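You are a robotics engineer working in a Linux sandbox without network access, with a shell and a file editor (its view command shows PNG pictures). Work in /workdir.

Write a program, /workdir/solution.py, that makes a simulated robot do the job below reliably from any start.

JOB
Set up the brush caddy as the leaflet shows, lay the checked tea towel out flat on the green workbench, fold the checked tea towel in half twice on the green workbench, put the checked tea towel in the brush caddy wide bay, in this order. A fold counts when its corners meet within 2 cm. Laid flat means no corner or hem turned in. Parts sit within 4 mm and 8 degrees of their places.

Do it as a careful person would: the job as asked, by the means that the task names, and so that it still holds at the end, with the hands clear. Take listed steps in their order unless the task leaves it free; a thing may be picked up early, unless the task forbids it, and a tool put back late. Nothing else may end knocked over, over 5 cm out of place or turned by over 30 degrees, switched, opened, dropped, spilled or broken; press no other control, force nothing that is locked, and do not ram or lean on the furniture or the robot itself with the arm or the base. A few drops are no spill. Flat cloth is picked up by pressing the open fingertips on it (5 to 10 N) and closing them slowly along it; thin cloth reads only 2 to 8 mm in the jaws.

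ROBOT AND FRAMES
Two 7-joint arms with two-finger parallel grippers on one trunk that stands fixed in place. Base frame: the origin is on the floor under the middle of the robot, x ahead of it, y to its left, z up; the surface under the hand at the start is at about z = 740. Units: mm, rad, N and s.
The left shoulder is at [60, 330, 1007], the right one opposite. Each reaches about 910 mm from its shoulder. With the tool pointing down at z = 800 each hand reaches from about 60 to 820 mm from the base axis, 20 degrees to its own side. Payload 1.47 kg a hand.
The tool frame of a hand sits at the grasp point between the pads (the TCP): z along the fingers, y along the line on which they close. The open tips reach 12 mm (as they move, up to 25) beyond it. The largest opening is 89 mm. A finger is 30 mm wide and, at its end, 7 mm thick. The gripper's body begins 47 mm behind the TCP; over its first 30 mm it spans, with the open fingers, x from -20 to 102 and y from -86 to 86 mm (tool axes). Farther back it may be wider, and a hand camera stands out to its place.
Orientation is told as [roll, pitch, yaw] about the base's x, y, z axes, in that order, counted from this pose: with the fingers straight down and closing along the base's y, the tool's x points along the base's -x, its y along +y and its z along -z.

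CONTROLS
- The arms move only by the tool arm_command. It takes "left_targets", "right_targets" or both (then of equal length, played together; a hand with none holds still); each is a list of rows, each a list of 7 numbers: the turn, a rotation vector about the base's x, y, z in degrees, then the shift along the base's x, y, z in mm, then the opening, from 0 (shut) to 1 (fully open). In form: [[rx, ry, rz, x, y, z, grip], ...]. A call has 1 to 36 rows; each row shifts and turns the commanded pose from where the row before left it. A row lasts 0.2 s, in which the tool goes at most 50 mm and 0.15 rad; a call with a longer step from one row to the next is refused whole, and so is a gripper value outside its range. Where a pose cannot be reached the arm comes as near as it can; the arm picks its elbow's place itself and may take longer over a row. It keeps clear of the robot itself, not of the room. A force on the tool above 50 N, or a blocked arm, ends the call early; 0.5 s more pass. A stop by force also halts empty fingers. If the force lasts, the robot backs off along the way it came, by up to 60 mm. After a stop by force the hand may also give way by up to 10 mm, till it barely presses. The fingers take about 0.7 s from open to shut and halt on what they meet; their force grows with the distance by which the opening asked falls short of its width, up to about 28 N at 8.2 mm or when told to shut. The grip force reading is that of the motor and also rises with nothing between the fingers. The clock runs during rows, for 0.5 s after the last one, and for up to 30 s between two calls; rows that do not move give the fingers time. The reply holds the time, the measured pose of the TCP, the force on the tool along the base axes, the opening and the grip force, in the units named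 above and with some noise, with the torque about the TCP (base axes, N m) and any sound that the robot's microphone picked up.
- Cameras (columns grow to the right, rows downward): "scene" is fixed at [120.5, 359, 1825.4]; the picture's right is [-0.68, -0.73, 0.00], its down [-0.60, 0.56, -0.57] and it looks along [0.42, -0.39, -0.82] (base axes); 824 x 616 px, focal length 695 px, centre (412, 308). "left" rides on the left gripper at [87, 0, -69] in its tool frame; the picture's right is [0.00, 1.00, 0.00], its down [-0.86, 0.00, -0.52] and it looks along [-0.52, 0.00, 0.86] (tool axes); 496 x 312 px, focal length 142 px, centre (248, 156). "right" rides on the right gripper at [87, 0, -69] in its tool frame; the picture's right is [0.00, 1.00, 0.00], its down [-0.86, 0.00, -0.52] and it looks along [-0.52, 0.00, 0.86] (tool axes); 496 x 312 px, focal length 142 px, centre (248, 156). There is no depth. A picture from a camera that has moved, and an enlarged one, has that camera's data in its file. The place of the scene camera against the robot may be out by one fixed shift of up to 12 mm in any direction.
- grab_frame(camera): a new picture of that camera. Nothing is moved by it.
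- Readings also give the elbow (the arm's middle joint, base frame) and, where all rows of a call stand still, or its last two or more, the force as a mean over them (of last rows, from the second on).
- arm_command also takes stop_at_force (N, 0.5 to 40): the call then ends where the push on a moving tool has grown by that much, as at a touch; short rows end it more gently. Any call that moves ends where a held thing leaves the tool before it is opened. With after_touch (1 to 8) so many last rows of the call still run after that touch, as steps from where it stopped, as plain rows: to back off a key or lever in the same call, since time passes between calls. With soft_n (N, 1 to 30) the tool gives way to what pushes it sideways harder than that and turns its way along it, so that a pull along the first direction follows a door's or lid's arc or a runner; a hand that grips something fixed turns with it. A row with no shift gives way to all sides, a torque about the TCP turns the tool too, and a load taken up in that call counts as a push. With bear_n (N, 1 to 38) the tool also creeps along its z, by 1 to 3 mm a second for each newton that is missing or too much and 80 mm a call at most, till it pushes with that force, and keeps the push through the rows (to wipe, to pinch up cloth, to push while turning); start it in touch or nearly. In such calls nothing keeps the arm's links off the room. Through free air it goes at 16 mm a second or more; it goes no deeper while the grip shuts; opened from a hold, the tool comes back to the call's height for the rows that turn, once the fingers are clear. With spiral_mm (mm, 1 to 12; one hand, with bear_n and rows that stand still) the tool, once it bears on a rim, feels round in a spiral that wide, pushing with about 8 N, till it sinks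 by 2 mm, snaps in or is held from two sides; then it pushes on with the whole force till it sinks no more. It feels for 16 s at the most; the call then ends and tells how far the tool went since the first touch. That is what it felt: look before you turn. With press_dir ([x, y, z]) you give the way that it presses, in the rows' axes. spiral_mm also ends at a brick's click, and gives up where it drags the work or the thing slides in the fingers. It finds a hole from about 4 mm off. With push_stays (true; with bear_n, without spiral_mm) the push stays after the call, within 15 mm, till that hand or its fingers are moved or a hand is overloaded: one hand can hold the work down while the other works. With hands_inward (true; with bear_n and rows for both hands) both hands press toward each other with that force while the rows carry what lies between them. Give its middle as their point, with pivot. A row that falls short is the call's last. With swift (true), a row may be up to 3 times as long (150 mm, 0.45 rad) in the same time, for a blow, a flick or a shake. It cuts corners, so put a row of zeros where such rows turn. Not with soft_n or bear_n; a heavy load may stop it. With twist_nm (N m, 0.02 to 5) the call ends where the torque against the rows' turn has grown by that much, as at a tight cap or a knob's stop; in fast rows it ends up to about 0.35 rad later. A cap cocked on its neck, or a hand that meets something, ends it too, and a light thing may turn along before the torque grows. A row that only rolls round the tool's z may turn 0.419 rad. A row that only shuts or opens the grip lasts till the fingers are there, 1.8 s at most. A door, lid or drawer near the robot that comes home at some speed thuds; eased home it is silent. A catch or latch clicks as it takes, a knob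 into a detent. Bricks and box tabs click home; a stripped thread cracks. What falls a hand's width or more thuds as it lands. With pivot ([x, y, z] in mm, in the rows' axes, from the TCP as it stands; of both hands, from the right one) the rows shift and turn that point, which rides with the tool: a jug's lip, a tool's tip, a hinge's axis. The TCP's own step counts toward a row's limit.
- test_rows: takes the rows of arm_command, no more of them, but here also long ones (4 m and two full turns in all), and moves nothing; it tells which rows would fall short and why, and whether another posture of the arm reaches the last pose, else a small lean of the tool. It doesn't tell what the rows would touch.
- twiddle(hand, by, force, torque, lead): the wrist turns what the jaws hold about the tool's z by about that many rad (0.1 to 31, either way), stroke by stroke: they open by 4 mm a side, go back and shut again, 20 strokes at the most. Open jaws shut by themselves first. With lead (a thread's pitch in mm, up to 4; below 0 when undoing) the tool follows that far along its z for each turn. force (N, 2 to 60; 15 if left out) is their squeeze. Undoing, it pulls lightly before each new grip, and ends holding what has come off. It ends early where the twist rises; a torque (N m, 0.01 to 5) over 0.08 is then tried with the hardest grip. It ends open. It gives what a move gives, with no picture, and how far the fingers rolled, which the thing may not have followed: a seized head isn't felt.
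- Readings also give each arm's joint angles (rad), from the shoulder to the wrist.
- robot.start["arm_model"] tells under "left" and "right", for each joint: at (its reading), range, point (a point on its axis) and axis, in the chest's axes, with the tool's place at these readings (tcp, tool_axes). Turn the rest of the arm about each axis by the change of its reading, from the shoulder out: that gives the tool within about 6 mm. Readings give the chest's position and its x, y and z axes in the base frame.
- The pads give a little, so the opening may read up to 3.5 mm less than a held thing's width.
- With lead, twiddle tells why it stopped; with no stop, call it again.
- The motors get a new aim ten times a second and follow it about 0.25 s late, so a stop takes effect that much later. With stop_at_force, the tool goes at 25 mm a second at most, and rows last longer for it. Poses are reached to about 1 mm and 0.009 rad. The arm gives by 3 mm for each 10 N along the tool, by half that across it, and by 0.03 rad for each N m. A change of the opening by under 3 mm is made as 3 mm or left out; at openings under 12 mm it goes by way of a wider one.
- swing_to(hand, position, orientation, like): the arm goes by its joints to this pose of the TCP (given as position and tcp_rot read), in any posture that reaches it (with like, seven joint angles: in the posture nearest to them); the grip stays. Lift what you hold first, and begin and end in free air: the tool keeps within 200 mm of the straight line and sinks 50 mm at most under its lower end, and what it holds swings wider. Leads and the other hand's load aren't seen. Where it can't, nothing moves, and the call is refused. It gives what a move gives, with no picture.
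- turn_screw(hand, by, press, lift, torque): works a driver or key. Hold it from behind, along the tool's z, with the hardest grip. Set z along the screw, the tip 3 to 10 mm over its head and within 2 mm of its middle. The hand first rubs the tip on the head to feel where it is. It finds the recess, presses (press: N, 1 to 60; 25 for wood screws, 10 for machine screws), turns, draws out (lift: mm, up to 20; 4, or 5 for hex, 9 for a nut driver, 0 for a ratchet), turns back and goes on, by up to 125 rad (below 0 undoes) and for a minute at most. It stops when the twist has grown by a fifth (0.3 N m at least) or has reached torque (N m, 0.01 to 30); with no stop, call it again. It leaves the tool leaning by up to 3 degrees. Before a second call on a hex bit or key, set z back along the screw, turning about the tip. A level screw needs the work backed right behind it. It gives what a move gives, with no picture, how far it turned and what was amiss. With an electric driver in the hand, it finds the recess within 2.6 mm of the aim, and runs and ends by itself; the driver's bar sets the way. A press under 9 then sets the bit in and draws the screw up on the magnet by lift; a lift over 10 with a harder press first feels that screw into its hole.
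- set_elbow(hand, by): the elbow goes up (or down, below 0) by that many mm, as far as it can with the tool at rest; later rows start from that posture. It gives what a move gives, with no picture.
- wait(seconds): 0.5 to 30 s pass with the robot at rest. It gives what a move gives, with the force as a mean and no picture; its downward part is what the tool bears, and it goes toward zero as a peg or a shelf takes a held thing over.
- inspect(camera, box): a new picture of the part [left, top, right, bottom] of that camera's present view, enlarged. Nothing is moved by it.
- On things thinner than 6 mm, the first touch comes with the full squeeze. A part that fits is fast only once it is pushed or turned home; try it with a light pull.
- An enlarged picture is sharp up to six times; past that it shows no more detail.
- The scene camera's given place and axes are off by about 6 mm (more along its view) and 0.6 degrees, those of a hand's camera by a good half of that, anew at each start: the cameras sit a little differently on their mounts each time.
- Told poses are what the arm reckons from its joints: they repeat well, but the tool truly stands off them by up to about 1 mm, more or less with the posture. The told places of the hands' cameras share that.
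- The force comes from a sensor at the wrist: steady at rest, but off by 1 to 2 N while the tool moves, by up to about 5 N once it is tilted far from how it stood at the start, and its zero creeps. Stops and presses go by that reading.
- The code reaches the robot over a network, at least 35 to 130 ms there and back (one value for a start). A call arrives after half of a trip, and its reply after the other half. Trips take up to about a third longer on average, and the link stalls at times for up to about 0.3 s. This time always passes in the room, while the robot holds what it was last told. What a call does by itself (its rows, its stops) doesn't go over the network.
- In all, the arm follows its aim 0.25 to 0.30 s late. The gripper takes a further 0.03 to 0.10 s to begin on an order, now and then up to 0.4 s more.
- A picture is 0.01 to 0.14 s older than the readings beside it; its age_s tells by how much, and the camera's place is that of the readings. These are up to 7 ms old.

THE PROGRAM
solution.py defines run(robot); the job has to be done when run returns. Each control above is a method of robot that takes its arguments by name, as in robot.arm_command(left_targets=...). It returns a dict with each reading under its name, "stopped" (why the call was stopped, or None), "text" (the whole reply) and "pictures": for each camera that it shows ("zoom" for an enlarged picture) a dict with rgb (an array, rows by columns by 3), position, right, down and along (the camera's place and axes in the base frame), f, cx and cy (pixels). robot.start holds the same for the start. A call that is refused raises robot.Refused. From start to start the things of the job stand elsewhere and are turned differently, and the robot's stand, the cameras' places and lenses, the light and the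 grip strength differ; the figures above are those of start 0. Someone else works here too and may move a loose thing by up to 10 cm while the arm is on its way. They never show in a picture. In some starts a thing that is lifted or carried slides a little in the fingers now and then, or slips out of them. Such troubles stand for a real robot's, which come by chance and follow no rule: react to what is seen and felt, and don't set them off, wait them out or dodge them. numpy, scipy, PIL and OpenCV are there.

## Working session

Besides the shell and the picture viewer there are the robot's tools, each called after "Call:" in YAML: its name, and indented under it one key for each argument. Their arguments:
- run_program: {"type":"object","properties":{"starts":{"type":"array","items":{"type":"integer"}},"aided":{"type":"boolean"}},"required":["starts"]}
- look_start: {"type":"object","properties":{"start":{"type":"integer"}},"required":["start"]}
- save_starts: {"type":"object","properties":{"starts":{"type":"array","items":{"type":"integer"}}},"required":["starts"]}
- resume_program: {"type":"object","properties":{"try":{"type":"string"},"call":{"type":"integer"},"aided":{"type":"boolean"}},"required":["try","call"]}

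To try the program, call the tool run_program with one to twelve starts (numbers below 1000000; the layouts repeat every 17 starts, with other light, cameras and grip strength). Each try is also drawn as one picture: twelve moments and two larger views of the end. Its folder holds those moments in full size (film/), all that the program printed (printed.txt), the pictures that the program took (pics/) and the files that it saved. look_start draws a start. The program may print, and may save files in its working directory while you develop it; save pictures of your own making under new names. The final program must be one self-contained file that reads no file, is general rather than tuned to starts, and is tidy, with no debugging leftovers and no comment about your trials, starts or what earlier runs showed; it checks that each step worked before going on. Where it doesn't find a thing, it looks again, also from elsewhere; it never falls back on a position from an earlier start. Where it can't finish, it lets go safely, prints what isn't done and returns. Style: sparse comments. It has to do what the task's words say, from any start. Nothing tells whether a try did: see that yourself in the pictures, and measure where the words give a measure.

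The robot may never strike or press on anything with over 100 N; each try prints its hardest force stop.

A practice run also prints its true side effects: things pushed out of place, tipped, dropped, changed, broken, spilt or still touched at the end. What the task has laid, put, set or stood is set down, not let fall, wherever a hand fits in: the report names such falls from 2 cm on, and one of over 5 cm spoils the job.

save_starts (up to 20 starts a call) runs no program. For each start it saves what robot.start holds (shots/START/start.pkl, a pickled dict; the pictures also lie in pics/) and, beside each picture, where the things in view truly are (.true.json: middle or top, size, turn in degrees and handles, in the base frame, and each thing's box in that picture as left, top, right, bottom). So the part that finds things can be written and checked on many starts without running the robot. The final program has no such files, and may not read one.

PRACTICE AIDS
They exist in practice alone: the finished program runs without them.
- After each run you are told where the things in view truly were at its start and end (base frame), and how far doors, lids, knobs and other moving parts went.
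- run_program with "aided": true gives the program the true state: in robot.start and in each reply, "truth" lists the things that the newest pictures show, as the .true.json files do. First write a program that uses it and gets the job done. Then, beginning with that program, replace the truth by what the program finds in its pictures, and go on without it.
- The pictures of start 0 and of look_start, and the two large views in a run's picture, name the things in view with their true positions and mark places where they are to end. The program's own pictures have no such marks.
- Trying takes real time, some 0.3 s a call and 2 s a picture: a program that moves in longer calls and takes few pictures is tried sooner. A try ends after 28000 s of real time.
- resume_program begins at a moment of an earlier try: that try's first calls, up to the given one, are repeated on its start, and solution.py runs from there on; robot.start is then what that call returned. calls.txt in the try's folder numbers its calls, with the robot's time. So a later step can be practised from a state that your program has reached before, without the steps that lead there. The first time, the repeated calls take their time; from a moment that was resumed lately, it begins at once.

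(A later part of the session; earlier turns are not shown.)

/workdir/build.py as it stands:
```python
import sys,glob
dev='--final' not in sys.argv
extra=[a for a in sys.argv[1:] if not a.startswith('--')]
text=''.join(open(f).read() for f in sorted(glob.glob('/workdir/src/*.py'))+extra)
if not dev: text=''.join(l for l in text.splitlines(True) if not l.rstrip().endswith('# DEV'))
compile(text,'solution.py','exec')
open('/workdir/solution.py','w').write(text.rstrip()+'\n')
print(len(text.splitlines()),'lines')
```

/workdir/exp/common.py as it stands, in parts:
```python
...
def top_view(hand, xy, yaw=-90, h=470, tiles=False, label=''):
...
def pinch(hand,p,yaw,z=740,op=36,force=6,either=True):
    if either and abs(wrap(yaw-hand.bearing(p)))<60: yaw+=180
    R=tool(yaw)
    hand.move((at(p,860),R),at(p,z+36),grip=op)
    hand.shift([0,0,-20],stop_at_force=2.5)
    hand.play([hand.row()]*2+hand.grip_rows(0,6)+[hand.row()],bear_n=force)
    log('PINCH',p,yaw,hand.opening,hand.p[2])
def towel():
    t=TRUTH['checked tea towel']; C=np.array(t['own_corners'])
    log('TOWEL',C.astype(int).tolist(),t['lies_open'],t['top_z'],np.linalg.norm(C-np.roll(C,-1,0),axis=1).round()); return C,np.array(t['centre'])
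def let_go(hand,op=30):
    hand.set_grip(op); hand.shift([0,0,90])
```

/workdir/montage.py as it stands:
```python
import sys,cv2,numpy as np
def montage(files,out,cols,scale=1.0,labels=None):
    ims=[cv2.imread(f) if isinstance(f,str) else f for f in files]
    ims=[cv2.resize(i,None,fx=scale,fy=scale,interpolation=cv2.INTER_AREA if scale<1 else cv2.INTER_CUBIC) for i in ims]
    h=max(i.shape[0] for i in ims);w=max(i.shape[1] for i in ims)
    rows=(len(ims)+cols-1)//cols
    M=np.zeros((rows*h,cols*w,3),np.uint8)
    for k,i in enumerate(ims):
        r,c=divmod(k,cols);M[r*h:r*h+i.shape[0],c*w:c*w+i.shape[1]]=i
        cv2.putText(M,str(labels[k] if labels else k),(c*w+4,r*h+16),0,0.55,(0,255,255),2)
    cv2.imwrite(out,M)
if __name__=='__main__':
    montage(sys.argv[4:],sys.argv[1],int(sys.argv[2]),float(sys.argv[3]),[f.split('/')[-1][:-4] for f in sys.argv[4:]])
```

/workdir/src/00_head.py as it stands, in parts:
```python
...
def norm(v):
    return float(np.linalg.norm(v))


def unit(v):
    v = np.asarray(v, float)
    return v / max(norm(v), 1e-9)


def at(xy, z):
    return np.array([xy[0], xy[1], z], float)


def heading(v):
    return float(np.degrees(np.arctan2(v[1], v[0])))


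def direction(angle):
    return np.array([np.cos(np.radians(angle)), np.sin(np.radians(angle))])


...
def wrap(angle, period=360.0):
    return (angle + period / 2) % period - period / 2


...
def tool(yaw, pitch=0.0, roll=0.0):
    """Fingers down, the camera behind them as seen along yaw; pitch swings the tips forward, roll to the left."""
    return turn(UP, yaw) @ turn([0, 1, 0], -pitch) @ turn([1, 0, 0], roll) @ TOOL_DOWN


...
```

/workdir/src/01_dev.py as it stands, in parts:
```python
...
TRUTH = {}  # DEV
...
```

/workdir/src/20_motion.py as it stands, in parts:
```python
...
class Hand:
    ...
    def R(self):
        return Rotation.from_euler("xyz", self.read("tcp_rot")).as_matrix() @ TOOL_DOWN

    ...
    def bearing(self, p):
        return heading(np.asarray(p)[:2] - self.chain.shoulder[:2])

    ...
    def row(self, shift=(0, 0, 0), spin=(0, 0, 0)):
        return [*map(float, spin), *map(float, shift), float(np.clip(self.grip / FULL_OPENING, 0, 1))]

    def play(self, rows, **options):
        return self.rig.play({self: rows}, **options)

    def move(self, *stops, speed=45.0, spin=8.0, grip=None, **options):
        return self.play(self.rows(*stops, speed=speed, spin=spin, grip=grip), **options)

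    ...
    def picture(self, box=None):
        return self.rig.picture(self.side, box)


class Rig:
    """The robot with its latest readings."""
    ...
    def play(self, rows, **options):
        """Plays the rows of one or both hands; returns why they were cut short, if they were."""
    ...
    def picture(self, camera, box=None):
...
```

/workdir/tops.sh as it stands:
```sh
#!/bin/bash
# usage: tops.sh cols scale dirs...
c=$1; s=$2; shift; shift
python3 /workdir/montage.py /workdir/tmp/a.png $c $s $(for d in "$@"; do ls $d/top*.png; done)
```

View /workdir/tmp/a.png

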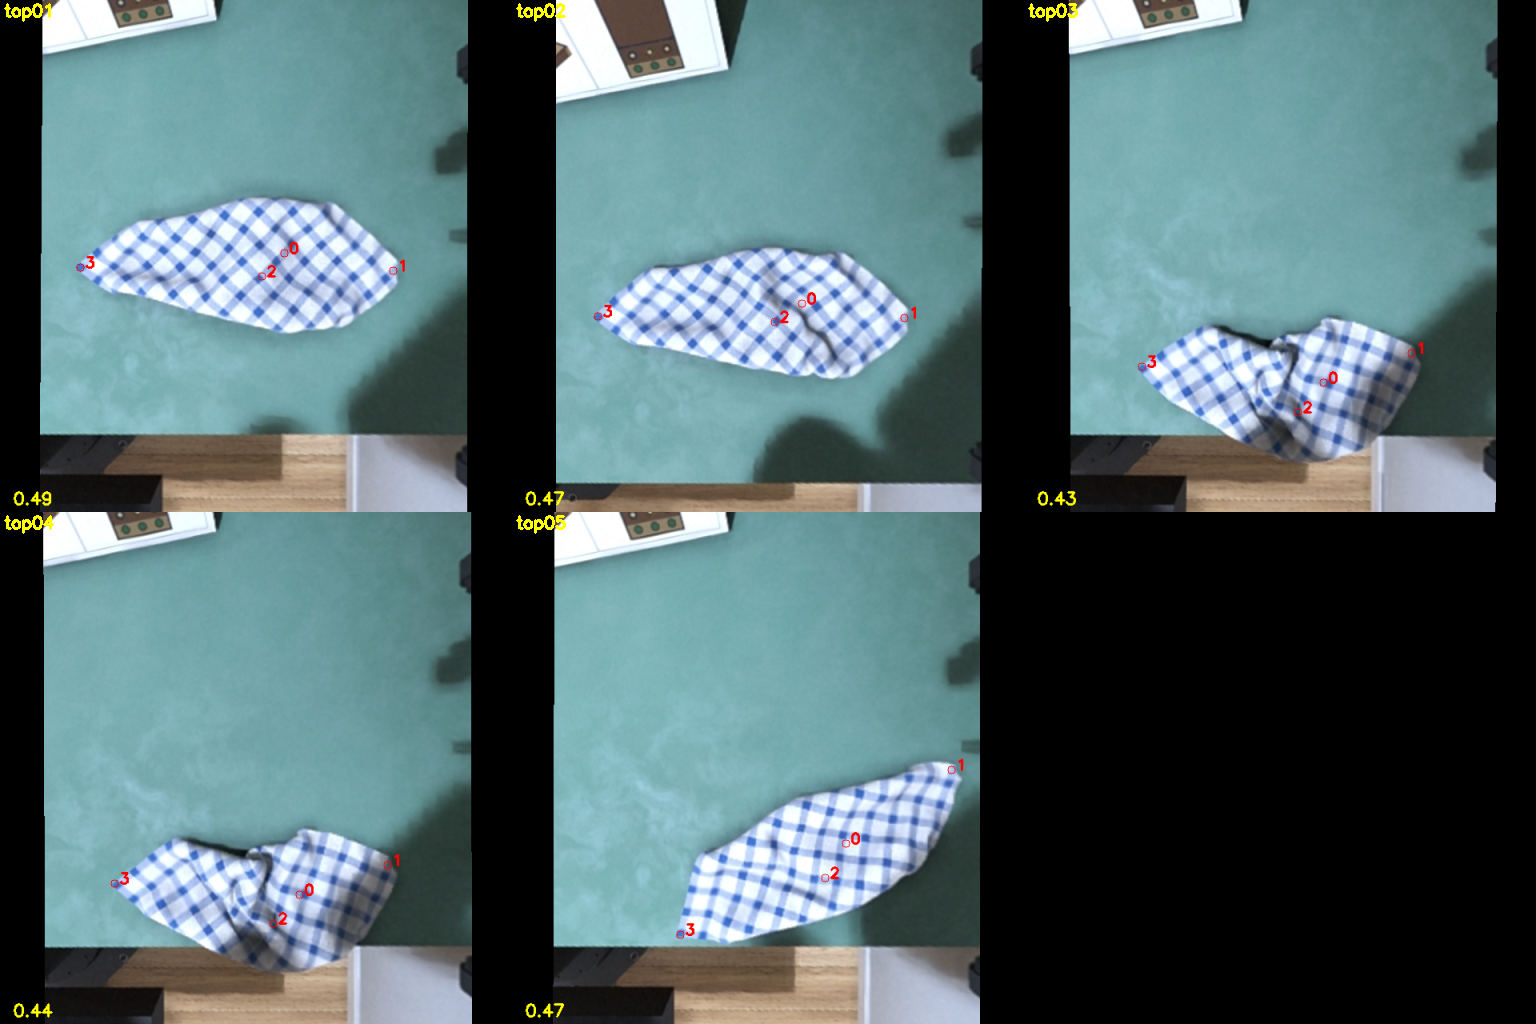

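```bash
cd /workdir; grep -v TOWEL runs/007_start8/log.txt | sed -n '4,8p;21,26p' | cut -c1-300
```

```text
   . 120.2 rt14 r 1 [499.7, -619.8, 777.0] y90 F [0.2, -0.1, 0.1] g 35.5 0.1 {'stop_at_force': 2.5} 
   . 124.4 rt27 r 9 [501.6, -619.8, 766.6] y90 F [0.3, 0.3, 6.2] g 0.0 22.9 {'bear_n': 6} 
PINCH [500.0, -620.0] 90 0.0 766.6
   . 126.8 rt31 r 9 [688.8, -619.8, 786.3] y90 F [0.1, 0.4, 0.1] g 0.0 22.4  
   . 128.2 rt32 r 2 [688.7, -619.7, 786.1] y90 F [0.3, 0.1, 0.0] g 30.0 0.0  
   . 166.4 rt95 r 9 [330.0, -436.9, 766.1] y-98 F [0.2, -0.4, 5.2] g 0.0 22.2 {'bear_n': 6} 
PINCH [329.4, -436.8] -97.47 0.0 766.1
   . 168.9 rt100 r 9 [469.3, -359.6, 769.3] y-98 F [0.2, 0.3, 0.0] g 0.0 23.1  
   . 170.1 rt101 r 2 [469.2, -359.7, 769.2] y-98 F [0.3, 0.2, -0.1] g 30.0 0.0  
   . 171.1 rt102 r 2 [468.9, -359.7, 858.6] y-98 F [0.1, 0.2, 0.0] g 30.0 0.1  
   . 173.5 rt104 r 9 [469.5, -659.6, 1124.7] y-90 F [0.5, 0.5, 0.3] g 88.8 0.1  
```

```bash
cd /workdir; grep -v TOWEL runs/007_start8/log.txt | grep -B2 -A1 -m1 "stops so far" | cut -c1-500
```

```text
   . 183.7 rt122 r 9 [344.7, -736.6, 766.3] y104 F [1.0, 0.0, 5.2] g 1.2 27.3 {'bear_n': 6} 
PINCH [344.0, -734.6] 104.47 1.2 766.3
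   . 186.0 rt128 r 9 [447.6, -797.3, 776.7] y102 F [-0.4, 0.8, 0.3] g 1.2 27.0  stops so far: 1, the hardest at 50 N | stopped in row 9 (right hand): the force on the tool passed its limit at 50 N (the readings are from after the stop); the commanded pose is now the measured one
   . 187.4 rt131 r 2 [447.9, -795.5, 775.5] y102 F [0.0, 1.6, 0.4] g 30.0 0.0  stops so far: 1, the hardest at 50 N
```

```bash
cd /workdir; cat >> exp/common.py <<'E'
def which(robot):
    p=robot.start['pictures']['scene']['position']
    tab={0:(120.5,359),1:(-122.7,412.9),2:(-146,273.9),3:(-349.9,326),4:(190.1,-335.4),5:(281.9,705.2),7:(-136.1,300.8),8:(40,288.4),11:(-323.4,352.3),12:(-142.3,762.1),13:(124.3,286.6),14:(431,556.9),15:(19.6,377),16:(-246.5,271.4)}
    return min(tab,key=lambda k:norm(p[:2]-tab[k]))
def bench():
    t=TRUTH['green workbench']['top']; return t[0]-395,t[1]-595
def corner_pinch(R,k,inset=24,op=50,across=True):
    C,ctr=towel()
    d=unit(ctr[:2]-C[k,:2]); p=C[k,:2]+d*inset
    yaw=heading(d)+(0 if across else 90)
    x0,y0=bench()
    opts=[y for y in (yaw,yaw+180) if abs(wrap(y-R.bearing(p)))>25]
    yaw=max(opts,key=lambda y:min((p-100*direction(y))[1]-y0,60)+min(-300-(p-100*direction(y))[1],0)*0.3)
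    pinch(R,p,yaw,op=op,force=8,either=False)
    return p,yaw,wrap(yaw-heading(d))
E
cat > exp/t3.py <<'E'
def run(robot):
    rig=Rig(robot); R,L=rig.right,rig.left
    var={4:(180,40),7:(-90,40),8:(180,110),12:(-90,110),1:(180,70)}[which(robot)]
    L.move(np.array([350,250,1100.]))
    rig.picture('scene')
    x0,y0=bench()
    mid=np.array([x0+215,y0+330])
    C,ctr=towel()
    R.move((at(ctr,1000),tool(-90)))
    for step,k in enumerate([2,0]):
        p,yaw,rel=corner_pinch(R,k)
        if step==0: a,b=np.array([mid[0],y0+250]),np.array([mid[0],y0+560])
        else: a,b=np.array([x0+390,y0+470]),np.array([x0+30,y0+470])
        if step==0: a,b=b,a-[0,70]
        Rl=tool(heading(a-b)+rel)
        R.move(at(p,850),(at(mid,1200),Rl),at(a,1200))
        R.play([R.row([0,0,-45]),R.row([0,0,45])]*2+[R.row()]*2)
        R.move(at(a,1160),at(b,775),speed=35)
        let_go(R)
        top_view(R,mid,label=str(var))
    C,ctr=towel()
    p=C[0,:2]+0.55*(C[2,:2]-C[0,:2])+[0,-45]
    pinch(R,p,var[0],z=750,op=60,force=8,either=False)
    q=np.array([p[0],y0+100])
    R.move(at(p+[0,-var[1]/2],766+var[1]),at(q+[0,var[1]],766+var[1]),at(q,775),speed=30); let_go(R)
    top_view(R,mid-[0,60])
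    C,ctr=towel()
    k=1 if C[1,1]>C[3,1] else 3
    p,yaw,rel=corner_pinch(R,k)
    q=np.array([mid[0],y0+600])
    R.move(at(p+[0,var[1]/2],766+var[1]),at(q-[0,var[1]],766+var[1]),at(q,775),speed=30); let_go(R)
    top_view(R,mid+[0,60])
E
python3 build.py exp/common.py exp/t3.py
```

```text
432 lines
```

Call:
run_program:
  starts: [4,7,8,12]
  aided: true

```text
start 4: the program ran to its end; ended at 108 s after 41 calls; force stops 0; side effects: none; picture: runs/008_start4/film.png
truly, at the start (base frame, mm): brush caddy middle [385.0, -44.0, 760.0], turned -87.0 degrees; caddy handle middle [638.0, -50.0, 791.0], turned -91.0 degrees; red tube middle [553.0, 78.0, 783.0], turned -91.0 degrees; red stencil brush middle [606.0, 27.0, 811.0], turned -91.0 degrees; paste stick middle [567.0, -82.0, 787.0], turned 87.0 degrees; yellow tube middle [552.0, 28.0, 783.0], turned -91.0 degrees; yellow stencil brush middle [608.0, 127.0, 811.0], turned -91.0 degrees; paste stick middle [598.0, -132.0, 787.0], turned -86.0 degrees; blue tube middle [652.0, 114.0, 783.0], turned -35.0 degrees; blue stencil brush middle [607.0, 77.0, 811.0], turned -91.0 degrees; paste stick middle [546.0, -270.0, 781.0], turned -51.0 degrees; checked tea towel middle [530.0, -431.0, 764.0], its own corners [[520.0, -322.0, 741.0], [489.0, -436.0, 741.0], [532.0, -534.0, 741.0], [507.0, -369.0, 771.0]], 16% lying open; green workbench top [648.0, -248.0, 740.0], turned -90.0 degrees; brush caddy wide bay top [383.0, 11.0, 748.0], turned -87.0 degrees; brush board middle [592.0, 3.0, 758.0], turned -91.0 degrees; small yellow t-shirt middle [519.0, 487.0, 772.0], its own corners (two of the hem, then the upper outer ends) [[428.0, 457.0, 746.0], [515.0, 449.0, 742.0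], [593.0, 416.0, 743.0], [487.0, 582.0, 741.0]], the middle of its top edge [608.0, 533.0, 747.0], 23% lying open
truly, at the end (base frame, mm): brush caddy middle [385.0, -44.0, 760.0], turned -87.0 degrees; caddy handle middle [638.0, -50.0, 791.0], turned -91.0 degrees; red tube middle [553.0, 78.0, 783.0], turned -91.0 degrees; red stencil brush middle [606.0, 27.0, 811.0], turned -91.0 degrees; paste stick middle [567.0, -82.0, 787.0], turned 87.0 degrees; yellow tube middle [552.0, 28.0, 783.0], turned -91.0 degrees; yellow stencil brush middle [608.0, 127.0, 811.0], turned -91.0 degrees; paste stick middle [598.0, -132.0, 787.0], turned -86.0 degrees; blue tube middle [652.0, 114.0, 783.0], turned -35.0 degrees; blue stencil brush middle [607.0, 77.0, 811.0], turned -91.0 degrees; paste stick middle [546.0, -270.0, 781.0], turned -51.0 degrees; checked tea towel middle [444.0, -293.0, 754.0], its own corners [[303.0, -425.0, 741.0], [485.0, -238.0, 741.0], [568.0, -330.0, 741.0], [465.0, -243.0, 741.0]], 23% lying open; green workbench top [648.0, -248.0, 740.0], turned -90.0 degrees; brush caddy wide bay top [383.0, 11.0, 748.0], turned -87.0 degrees; small yellow t-shirt middle [519.0, 487.0, 772.0], its own corners (two of the hem, then the upper outer ends) [[428.0, 457.0, 746.0], [515.0, 449.0, 742.0], [593.0, 416.0, 743.0], [487.0, 582.0, 741.0]], the middle of its top edge [608.0, 533.0, 747.0], 23% lying open

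start 7: the program ran to its end; ended at 109 s after 42 calls; force stops 0; side effects: none; picture: runs/008_start7/film.png
truly, at the start (base frame, mm): brush caddy middle [371.0, -101.0, 761.0], turned -92.0 degrees; caddy handle middle [633.0, -92.0, 791.0], turned -88.0 degrees; red tube middle [637.0, 95.0, 783.0], turned -5.0 degrees; red stencil brush middle [596.0, -16.0, 811.0], turned -88.0 degrees; paste stick middle [529.0, -88.0, 787.0], turned -86.0 degrees; yellow tube middle [542.0, -18.0, 783.0], turned -88.0 degrees; yellow stencil brush middle [592.0, 84.0, 811.0], turned -88.0 degrees; paste stick middle [597.0, -88.0, 787.0], turned 92.0 degrees; blue tube middle [538.0, 82.0, 783.0], turned -88.0 degrees; blue stencil brush middle [594.0, 34.0, 811.0], turned -88.0 degrees; paste stick middle [543.0, -276.0, 781.0], turned 168.0 degrees; checked tea towel middle [437.0, -359.0, 763.0], its own corners [[466.0, -254.0, 740.0], [408.0, -361.0, 741.0], [436.0, -459.0, 741.0], [380.0, -380.0, 753.0]], 16% lying open; green workbench top [648.0, -298.0, 740.0], turned -90.0 degrees; brush caddy wide bay top [373.0, -46.0, 749.0], turned -92.0 degrees; small yellow t-shirt middle [519.0, 437.0, 772.0], its own corners (two of the hem, then the upper outer ends) [[428.0, 407.0, 746.0], [515.0, 398.0, 742.0], [594.0, 366.0, 743.0], [487.0, 532.0, 741.0]], the middle of its top edge [608.0, 483.0, 747.0], 23% lying open; brush board middle [583.0, -41.0, 758.0], turned -88.0 degrees
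truly, at the end (base frame, mm): brush caddy middle [371.0, -101.0, 760.0], turned -92.0 degrees; caddy handle middle [633.0, -92.0, 791.0], turned -88.0 degrees; red tube middle [637.0, 95.0, 783.0], turned -5.0 degrees; red stencil brush middle [596.0, -16.0, 811.0], turned -88.0 degrees; paste stick middle [529.0, -88.0, 787.0], turned -86.0 degrees; yellow tube middle [542.0, -18.0, 783.0], turned -88.0 degrees; yellow stencil brush middle [592.0, 84.0, 811.0], turned -88.0 degrees; paste stick middle [597.0, -88.0, 787.0], turned 92.0 degrees; blue tube middle [538.0, 82.0, 783.0], turned -88.0 degrees; blue stencil brush middle [594.0, 34.0, 811.0], turned -88.0 degrees; paste stick middle [543.0, -276.0, 781.0], turned 168.0 degrees; checked tea towel middle [451.0, -396.0, 752.0], its own corners [[313.0, -514.0, 742.0], [530.0, -530.0, 741.0], [568.0, -300.0, 746.0], [469.0, -261.0, 780.0]], 47% lying open; green workbench top [648.0, -298.0, 740.0], turned -90.0 degrees; brush caddy wide bay top [373.0, -46.0, 748.0], turned -92.0 degrees; small yellow t-shirt middle [519.0, 437.0, 772.0], its own corners (two of the hem, then the upper outer ends) [[428.0, 407.0, 746.0], [515.0, 398.0, 742.0], [594.0, 366.0, 743.0], [487.0, 532.0, 741.0]], the middle of its top edge [608.0, 483.0, 747.0], 23% lying open

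start 8: the program ran to its end; ended at 115 s after 44 calls; force stops 0; side effects: none; picture: runs/008_start8/film.png
truly, at the start (base frame, mm): brush caddy middle [382.0, -82.0, 760.0], turned -86.0 degrees; caddy handle middle [631.0, -110.0, 791.0], turned -90.0 degrees; red tube middle [543.0, 17.0, 783.0], turned -90.0 degrees; red stencil brush middle [597.0, -33.0, 811.0], turned -90.0 degrees; paste stick middle [589.0, -85.0, 787.0], turned 156.0 degrees; yellow tube middle [543.0, -33.0, 783.0], turned -90.0 degrees; yellow stencil brush middle [597.0, 67.0, 811.0], turned -90.0 degrees; paste stick middle [553.0, -138.0, 787.0], turned -90.0 degrees; blue tube middle [703.0, 74.0, 754.0], turned -96.0 degrees; blue stencil brush middle [597.0, 17.0, 811.0], turned -90.0 degrees; paste stick middle [567.0, -261.0, 781.0], turned 5.0 degrees; checked tea towel middle [468.0, -439.0, 761.0], its own corners [[432.0, -319.0, 741.0], [421.0, -436.0, 741.0], [453.0, -550.0, 741.0], [480.0, -382.0, 742.0]], 20% lying open; green workbench top [648.0, -298.0, 740.0], turned -90.0 degrees; brush caddy wide bay top [379.0, -27.0, 748.0], turned -86.0 degrees; small yellow t-shirt middle [519.0, 437.0, 772.0], its own corners (two of the hem, then the upper outer ends) [[428.0, 407.0, 746.0], [515.0, 399.0, 742.0], [593.0, 366.0, 743.0], [487.0, 532.0, 741.0]], the middle of its top edge [608.0, 483.0, 747.0], 23% lying open; brush board middle [583.0, -58.0, 758.0], turned -90.0 degrees
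truly, at the end (base frame, mm): brush caddy middle [382.0, -82.0, 760.0], turned -86.0 degrees; caddy handle middle [631.0, -110.0, 791.0], turned -90.0 degrees; red tube middle [543.0, 17.0, 783.0], turned -90.0 degrees; red stencil brush middle [597.0, -33.0, 811.0], turned -90.0 degrees; paste stick middle [589.0, -85.0, 787.0], turned 156.0 degrees; yellow tube middle [543.0, -33.0, 783.0], turned -90.0 degrees; yellow stencil brush middle [597.0, 67.0, 811.0], turned -90.0 degrees; paste stick middle [553.0, -138.0, 787.0], turned -90.0 degrees; blue tube middle [703.0, 74.0, 754.0], turned -96.0 degrees; blue stencil brush middle [597.0, 17.0, 811.0], turned -90.0 degrees; paste stick middle [567.0, -261.0, 781.0], turned 5.0 degrees; checked tea towel middle [478.0, -478.0, 742.0], its own corners [[267.0, -503.0, 741.0], [491.0, -652.0, 741.0], [682.0, -442.0, 741.0], [460.0, -268.0, 749.0]], 95% lying open; green workbench top [648.0, -298.0, 740.0], turned -90.0 degrees; brush caddy wide bay top [379.0, -27.0, 748.0], turned -86.0 degrees; small yellow t-shirt middle [519.0, 437.0, 772.0], its own corners (two of the hem, then the upper outer ends) [[428.0, 407.0, 746.0], [515.0, 399.0, 742.0], [593.0, 366.0, 743.0], [487.0, 532.0, 741.0]], the middle of its top edge [608.0, 483.0, 747.0], 23% lying open

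start 12: the program ran to its end; ended at 99 s after 39 calls; force stops 0; side effects: none; picture: runs/008_start12/film.png
truly, at the start (base frame, mm): brush caddy middle [326.0, 20.0, 760.0], turned -90.0 degrees; caddy handle middle [574.0, -73.0, 791.0], turned -89.0 degrees; red tube middle [522.0, -38.0, 783.0], turned 165.0 degrees; red stencil brush middle [539.0, 3.0, 811.0], turned -89.0 degrees; paste stick middle [516.0, -97.0, 787.0], turned 75.0 degrees; yellow tube middle [577.0, 118.0, 783.0], turned 94.0 degrees; yellow stencil brush middle [538.0, 103.0, 811.0], turned -89.0 degrees; paste stick middle [539.0, -162.0, 787.0], turned 27.0 degrees; blue tube middle [514.0, 183.0, 754.0], turned 177.0 degrees; blue stencil brush middle [538.0, 53.0, 811.0], turned -89.0 degrees; paste stick middle [450.0, -208.0, 781.0], turned -74.0 degrees; checked tea towel middle [430.0, -387.0, 764.0], its own corners [[405.0, -275.0, 741.0], [386.0, -383.0, 741.0], [425.0, -487.0, 741.0], [416.0, -331.0, 779.0]], 18% lying open; green workbench top [598.0, -248.0, 740.0], turned -90.0 degrees; brush caddy wide bay top [326.0, 75.0, 748.0], turned -90.0 degrees; small yellow t-shirt middle [469.0, 487.0, 772.0], its own corners (two of the hem, then the upper outer ends) [[378.0, 457.0, 746.0], [465.0, 448.0, 742.0], [544.0, 416.0, 743.0], [437.0, 582.0, 741.0]], the middle of its top edge [558.0, 533.0, 747.0], 23% lying open; brush board middle [525.0, -22.0, 758.0], turned -89.0 degrees
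truly, at the end (base frame, mm): brush caddy middle [326.0, 20.0, 760.0], turned -90.0 degrees; caddy handle middle [574.0, -73.0, 791.0], turned -89.0 degrees; red tube middle [522.0, -38.0, 783.0], turned 165.0 degrees; red stencil brush middle [539.0, 3.0, 811.0], turned -89.0 degrees; paste stick middle [516.0, -97.0, 787.0], turned 75.0 degrees; yellow tube middle [577.0, 118.0, 783.0], turned 94.0 degrees; yellow stencil brush middle [538.0, 103.0, 811.0], turned -89.0 degrees; paste stick middle [539.0, -162.0, 787.0], turned 27.0 degrees; blue tube middle [514.0, 183.0, 754.0], turned 177.0 degrees; blue stencil brush middle [538.0, 53.0, 811.0], turned -89.0 degrees; paste stick middle [451.0, -207.0, 781.0], turned -74.0 degrees; checked tea towel middle [412.0, -320.0, 760.0], its own corners [[294.0, -322.0, 741.0], [408.0, -253.0, 763.0], [396.0, -288.0, 742.0], [401.0, -219.0, 743.0]], 20% lying open; green workbench top [598.0, -248.0, 740.0], turned -90.0 degrees; brush caddy wide bay top [326.0, 75.0, 748.0], turned -90.0 degrees; small yellow t-shirt middle [469.0, 487.0, 772.0], its own corners (two of the hem, then the upper outer ends) [[378.0, 457.0, 746.0], [465.0, 448.0, 742.0], [544.0, 416.0, 743.0], [437.0, 582.0, 741.0]], the middle of its top edge [558.0, 533.0, 747.0], 23% lying open
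```

```bash
cd /workdir; for d in runs/008*; do echo $d; grep -E "PINCH|reach|stops" $d/log.txt | uniq | cut -c1-200 | head; done; ./tops.sh 4 0.7 runs/008*
```

```text
runs/008_start12
PINCH [426.2, -463.0] 87.14 2.9 766.6
PINCH [427.5, -305.0] 88.85 2.3 766.3
   . 56.6 rt135 r 18 [255.6, -373.4, 797.6] y180 F [0.2, 0.0, 0.1] g 2.3 28.4  right hand out of reach, approached as far as the arm can: row 18 (row 18: the arm would meet the robot's body; short by 
PINCH [411.9, -445.8] -90 6.4 767.7
PINCH [415.4, -607.0] -91.38 5.5 767.8
runs/008_start4
PINCH [531.5, -510.0] 91.11 6.8 767.2
PINCH [511.8, -317.8] 82.41 2.4 766.2
   . 55.8 rt141 r 20 [615.2, -392.2, 1193.5] y180 F [-0.1, 0.0, -0.1] g 2.4 28.2  right hand out of reach, approached as far as the arm can: row 20 (row 20: the arm is stretched; short by 32.0 mm and 
PINCH [486.5, -383.7] 180 6.4 768.3
PINCH [510.4, -696.0] -160.56 7.6 769.3
runs/008_start7
PINCH [436.2, -435.0] 89.43 5.2 767.5
PINCH [522.5, -448.1] -105.74 3.2 764.6
   . 51.8 rt138 r 39 [604.0, -454.2, 1197.1] y-0 F [-0.2, 0.3, 0.9] g 3.2 17.1  right hand out of reach, approached as far as the arm can: row 2 (row 2: the arm is stretched; short by 4.0 mm and 0.0 r
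PINCH [487.1, -477.8] -90 4.8 769.4
PINCH [539.6, -738.4] -167.05 3.5 768.7
runs/008_start8
PINCH [456.2, -526.2] 82.3 7.9 767.3
PINCH [400.8, -410.7] -71.13 2.4 766.2
   . 57.0 rt144 r 44 [603.3, -449.4, 1196.4] y-0 F [0.0, -0.3, -0.4] g 2.4 23.6  right hand out of reach, approached as far as the arm can: row 8 (row 8: the arm is stretched; short by 45.0 mm and 0.0
PINCH [471.9, -477.7] 180 4.3 767.2
PINCH [485.6, -479.0] -90.86 10.3 766.7
```

View /workdir/tmp/a.png

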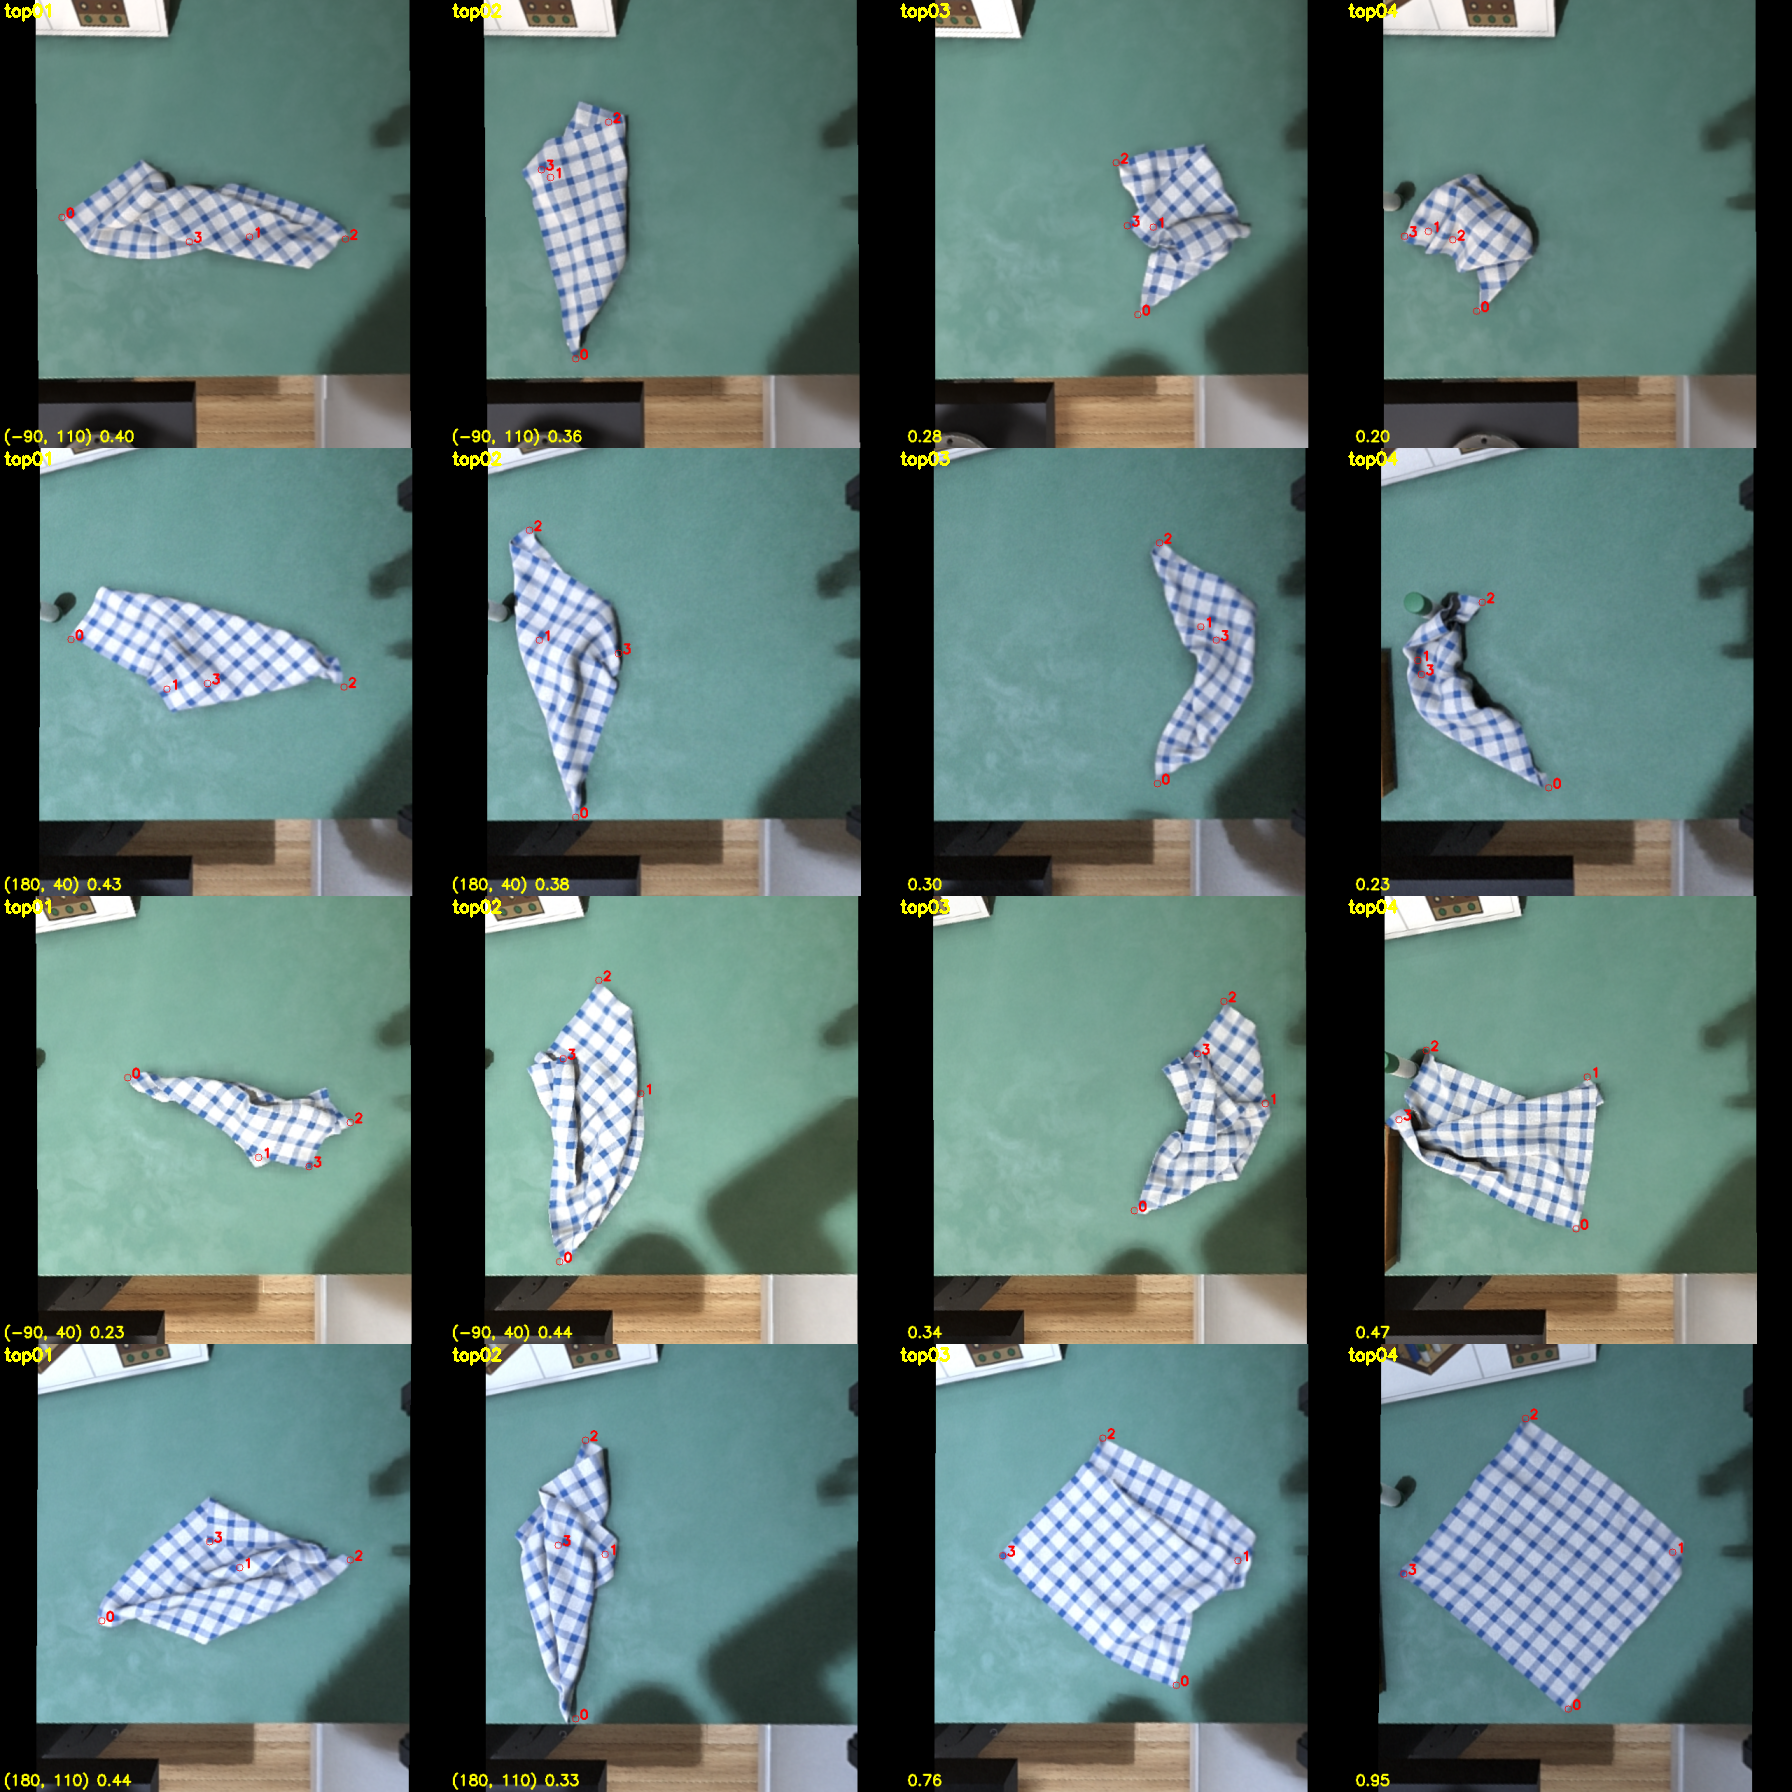

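```bash
cd /workdir; cat > exp/t4.py <<'E'
def run(robot):
    rig=Rig(robot); R,L=rig.right,rig.left
    mid=np.array([470,-500.])
    rig.picture('scene')
    C,ctr=towel()
    d=unit(C[1,:2]-C[3,:2])
    p=C[3,:2]+d*335
    pinch(R,p,heading(d)+90,op=50,force=7)
    R.move(at(p-d*30,860),at(p-d*50,800),at(p+d*10,775),speed=25)
    R.picture()
    R.move(at(p+d*90,775),speed=25); let_go(R)
    top_view(R,mid-[0,50],tiles=True)
    C,ctr=towel()
    a=(C[1,:2]+C[2,:2])/2; b=(C[0,:2]+C[3,:2])/2
    d=unit(b-a)
    p=a+d*25
    pinch(R,p,heading(d)+90,op=44,force=7)
    R.picture()
    q=b-d*20
    R.move(at(p+d*40,820),at((p+q)/2,880),speed=25)
    c=rig.picture('scene'); towel()
    R.move(at(q-d*30,830),at(q,778),speed=25)
    c=rig.picture('scene'); towel()
    let_go(R)
    top_view(R,mid-[0,50],tiles=True)
E
python3 build.py exp/common.py exp/t4.py
```

```text
425 lines
```

Call:
resume_program:
  try: "008_start8"
  call: 44
  aided: true

```text
start 8: the program ran to its end; ended at 150 s after 29 calls; force stops 0; side effects: none; picture: runs/009_start8/film.png
truly, at the start (base frame, mm): brush caddy middle [382.0, -82.0, 760.0], turned -86.0 degrees; caddy handle middle [631.0, -110.0, 791.0], turned -90.0 degrees; red tube middle [543.0, 17.0, 783.0], turned -90.0 degrees; red stencil brush middle [597.0, -33.0, 811.0], turned -90.0 degrees; paste stick middle [589.0, -85.0, 787.0], turned 156.0 degrees; yellow tube middle [543.0, -33.0, 783.0], turned -90.0 degrees; yellow stencil brush middle [597.0, 67.0, 811.0], turned -90.0 degrees; paste stick middle [553.0, -138.0, 787.0], turned -90.0 degrees; blue tube middle [703.0, 74.0, 754.0], turned -96.0 degrees; blue stencil brush middle [597.0, 17.0, 811.0], turned -90.0 degrees;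 paste stick middle [567.0, -261.0, 781.0], turned 5.0 degrees; checked tea towel middle [468.0, -439.0, 761.0], its own corners [[432.0, -319.0, 741.0], [421.0, -436.0, 741.0], [453.0, -550.0, 741.0], [480.0, -382.0, 742.0]], 20% lying open; green workbench top [648.0, -298.0, 740.0], turned -90.0 degrees; brush caddy wide bay top [379.0, -27.0, 748.0], turned -86.0 degrees; small yellow t-shirt middle [519.0, 437.0, 772.0], its own corners (two of the hem, then the upper outer ends) [[428.0, 407.0, 746.0], [515.0, 399.0, 742.0], [593.0, 366.0, 743.0], [487.0, 532.0, 741.0]], the middle of its top edge [608.0, 483.0, 747.0], 23% lying open; brush board middle [583.0, -58.0, 758.0], turned -90.0 degrees
truly, at the end (base frame, mm): brush caddy middle [382.0, -82.0, 760.0], turned -86.0 degrees; caddy handle middle [631.0, -110.0, 791.0], turned -90.0 degrees; red tube middle [543.0, 17.0, 783.0], turned -90.0 degrees; red stencil brush middle [597.0, -33.0, 811.0], turned -90.0 degrees; paste stick middle [589.0, -85.0, 787.0], turned 156.0 degrees; yellow tube middle [543.0, -33.0, 783.0], turned -90.0 degrees; yellow stencil brush middle [597.0, 67.0, 811.0], turned -90.0 degrees; paste stick middle [553.0, -138.0, 787.0], turned -90.0 degrees; blue tube middle [703.0, 74.0, 754.0], turned -96.0 degrees; blue stencil brush middle [597.0, 17.0, 811.0], turned -90.0 degrees; paste stick middle [567.0, -261.0, 781.0], turned 5.0 degrees; checked tea towel middle [418.0, -548.0, 749.0], its own corners [[283.0, -624.0, 742.0], [451.0, -628.0, 742.0], [489.0, -492.0, 761.0], [488.0, -395.0, 746.0]], 40% lying open; green workbench top [648.0, -298.0, 740.0], turned -90.0 degrees; brush caddy wide bay top [379.0, -27.0, 748.0], turned -86.0 degrees; small yellow t-shirt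 middle [519.0, 437.0, 772.0], its own corners (two of the hem, then the upper outer ends) [[428.0, 407.0, 746.0], [515.0, 399.0, 742.0], [593.0, 366.0, 743.0], [487.0, 532.0, 741.0]], the middle of its top edge [608.0, 483.0, 747.0], 23% lying open
```

```bash
cd /workdir; d=$(ls -d runs/* | tail -1); echo $d; grep -E "TOWEL|PINCH|reach" $d/log.txt | uniq | cut -c1-250; python3 - <<E
from montage import *
import glob
f=sorted(glob.glob('$d/pics/*scene.png'))[-2:]
g=sorted(glob.glob('$d/pics/*right.png'))[-2:]
montage(sorted(glob.glob('$d/top*.png'))+[g[0]]+[cv2.resize(cv2.imread(x)[100:420,450:790],None,fx=1.8,fy=1.8) for x in f]+[g[1]],'tmp/a.png',3,1)
E
```

```text
runs/009_start8
TOWEL [[267, -503, 741], [491, -652, 741], [682, -442, 741], [460, -268, 749]] 0.95 752.0 [269.0, 284.0, 282.0, 304.0]
PINCH [487.0, -601.9] 184.62 2.9 766.0
TOWEL [[274, -623, 741], [493, -661, 747], [672, -528, 742], [464, -378, 745]] 0.85 766.0 [222.0, 223.0, 256.0, 310.0]
PINCH [559.6, -584.4] 246.24 2.4 766.1
TOWEL [[283, -623, 741], [456, -630, 749], [512, -510, 753], [484, -393, 746]] 0.45 867.0 [173.0, 132.0, 121.0, 305.0]
TOWEL [[283, -624, 742], [451, -628, 741], [488, -496, 763], [488, -395, 745]] 0.39 774.0 [168.0, 139.0, 103.0, 307.0]
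TOWEL [[283, -624, 742], [451, -628, 742], [489, -492, 761], [488, -395, 746]] 0.4 773.0 [168.0, 142.0, 98.0, 307.0]
```

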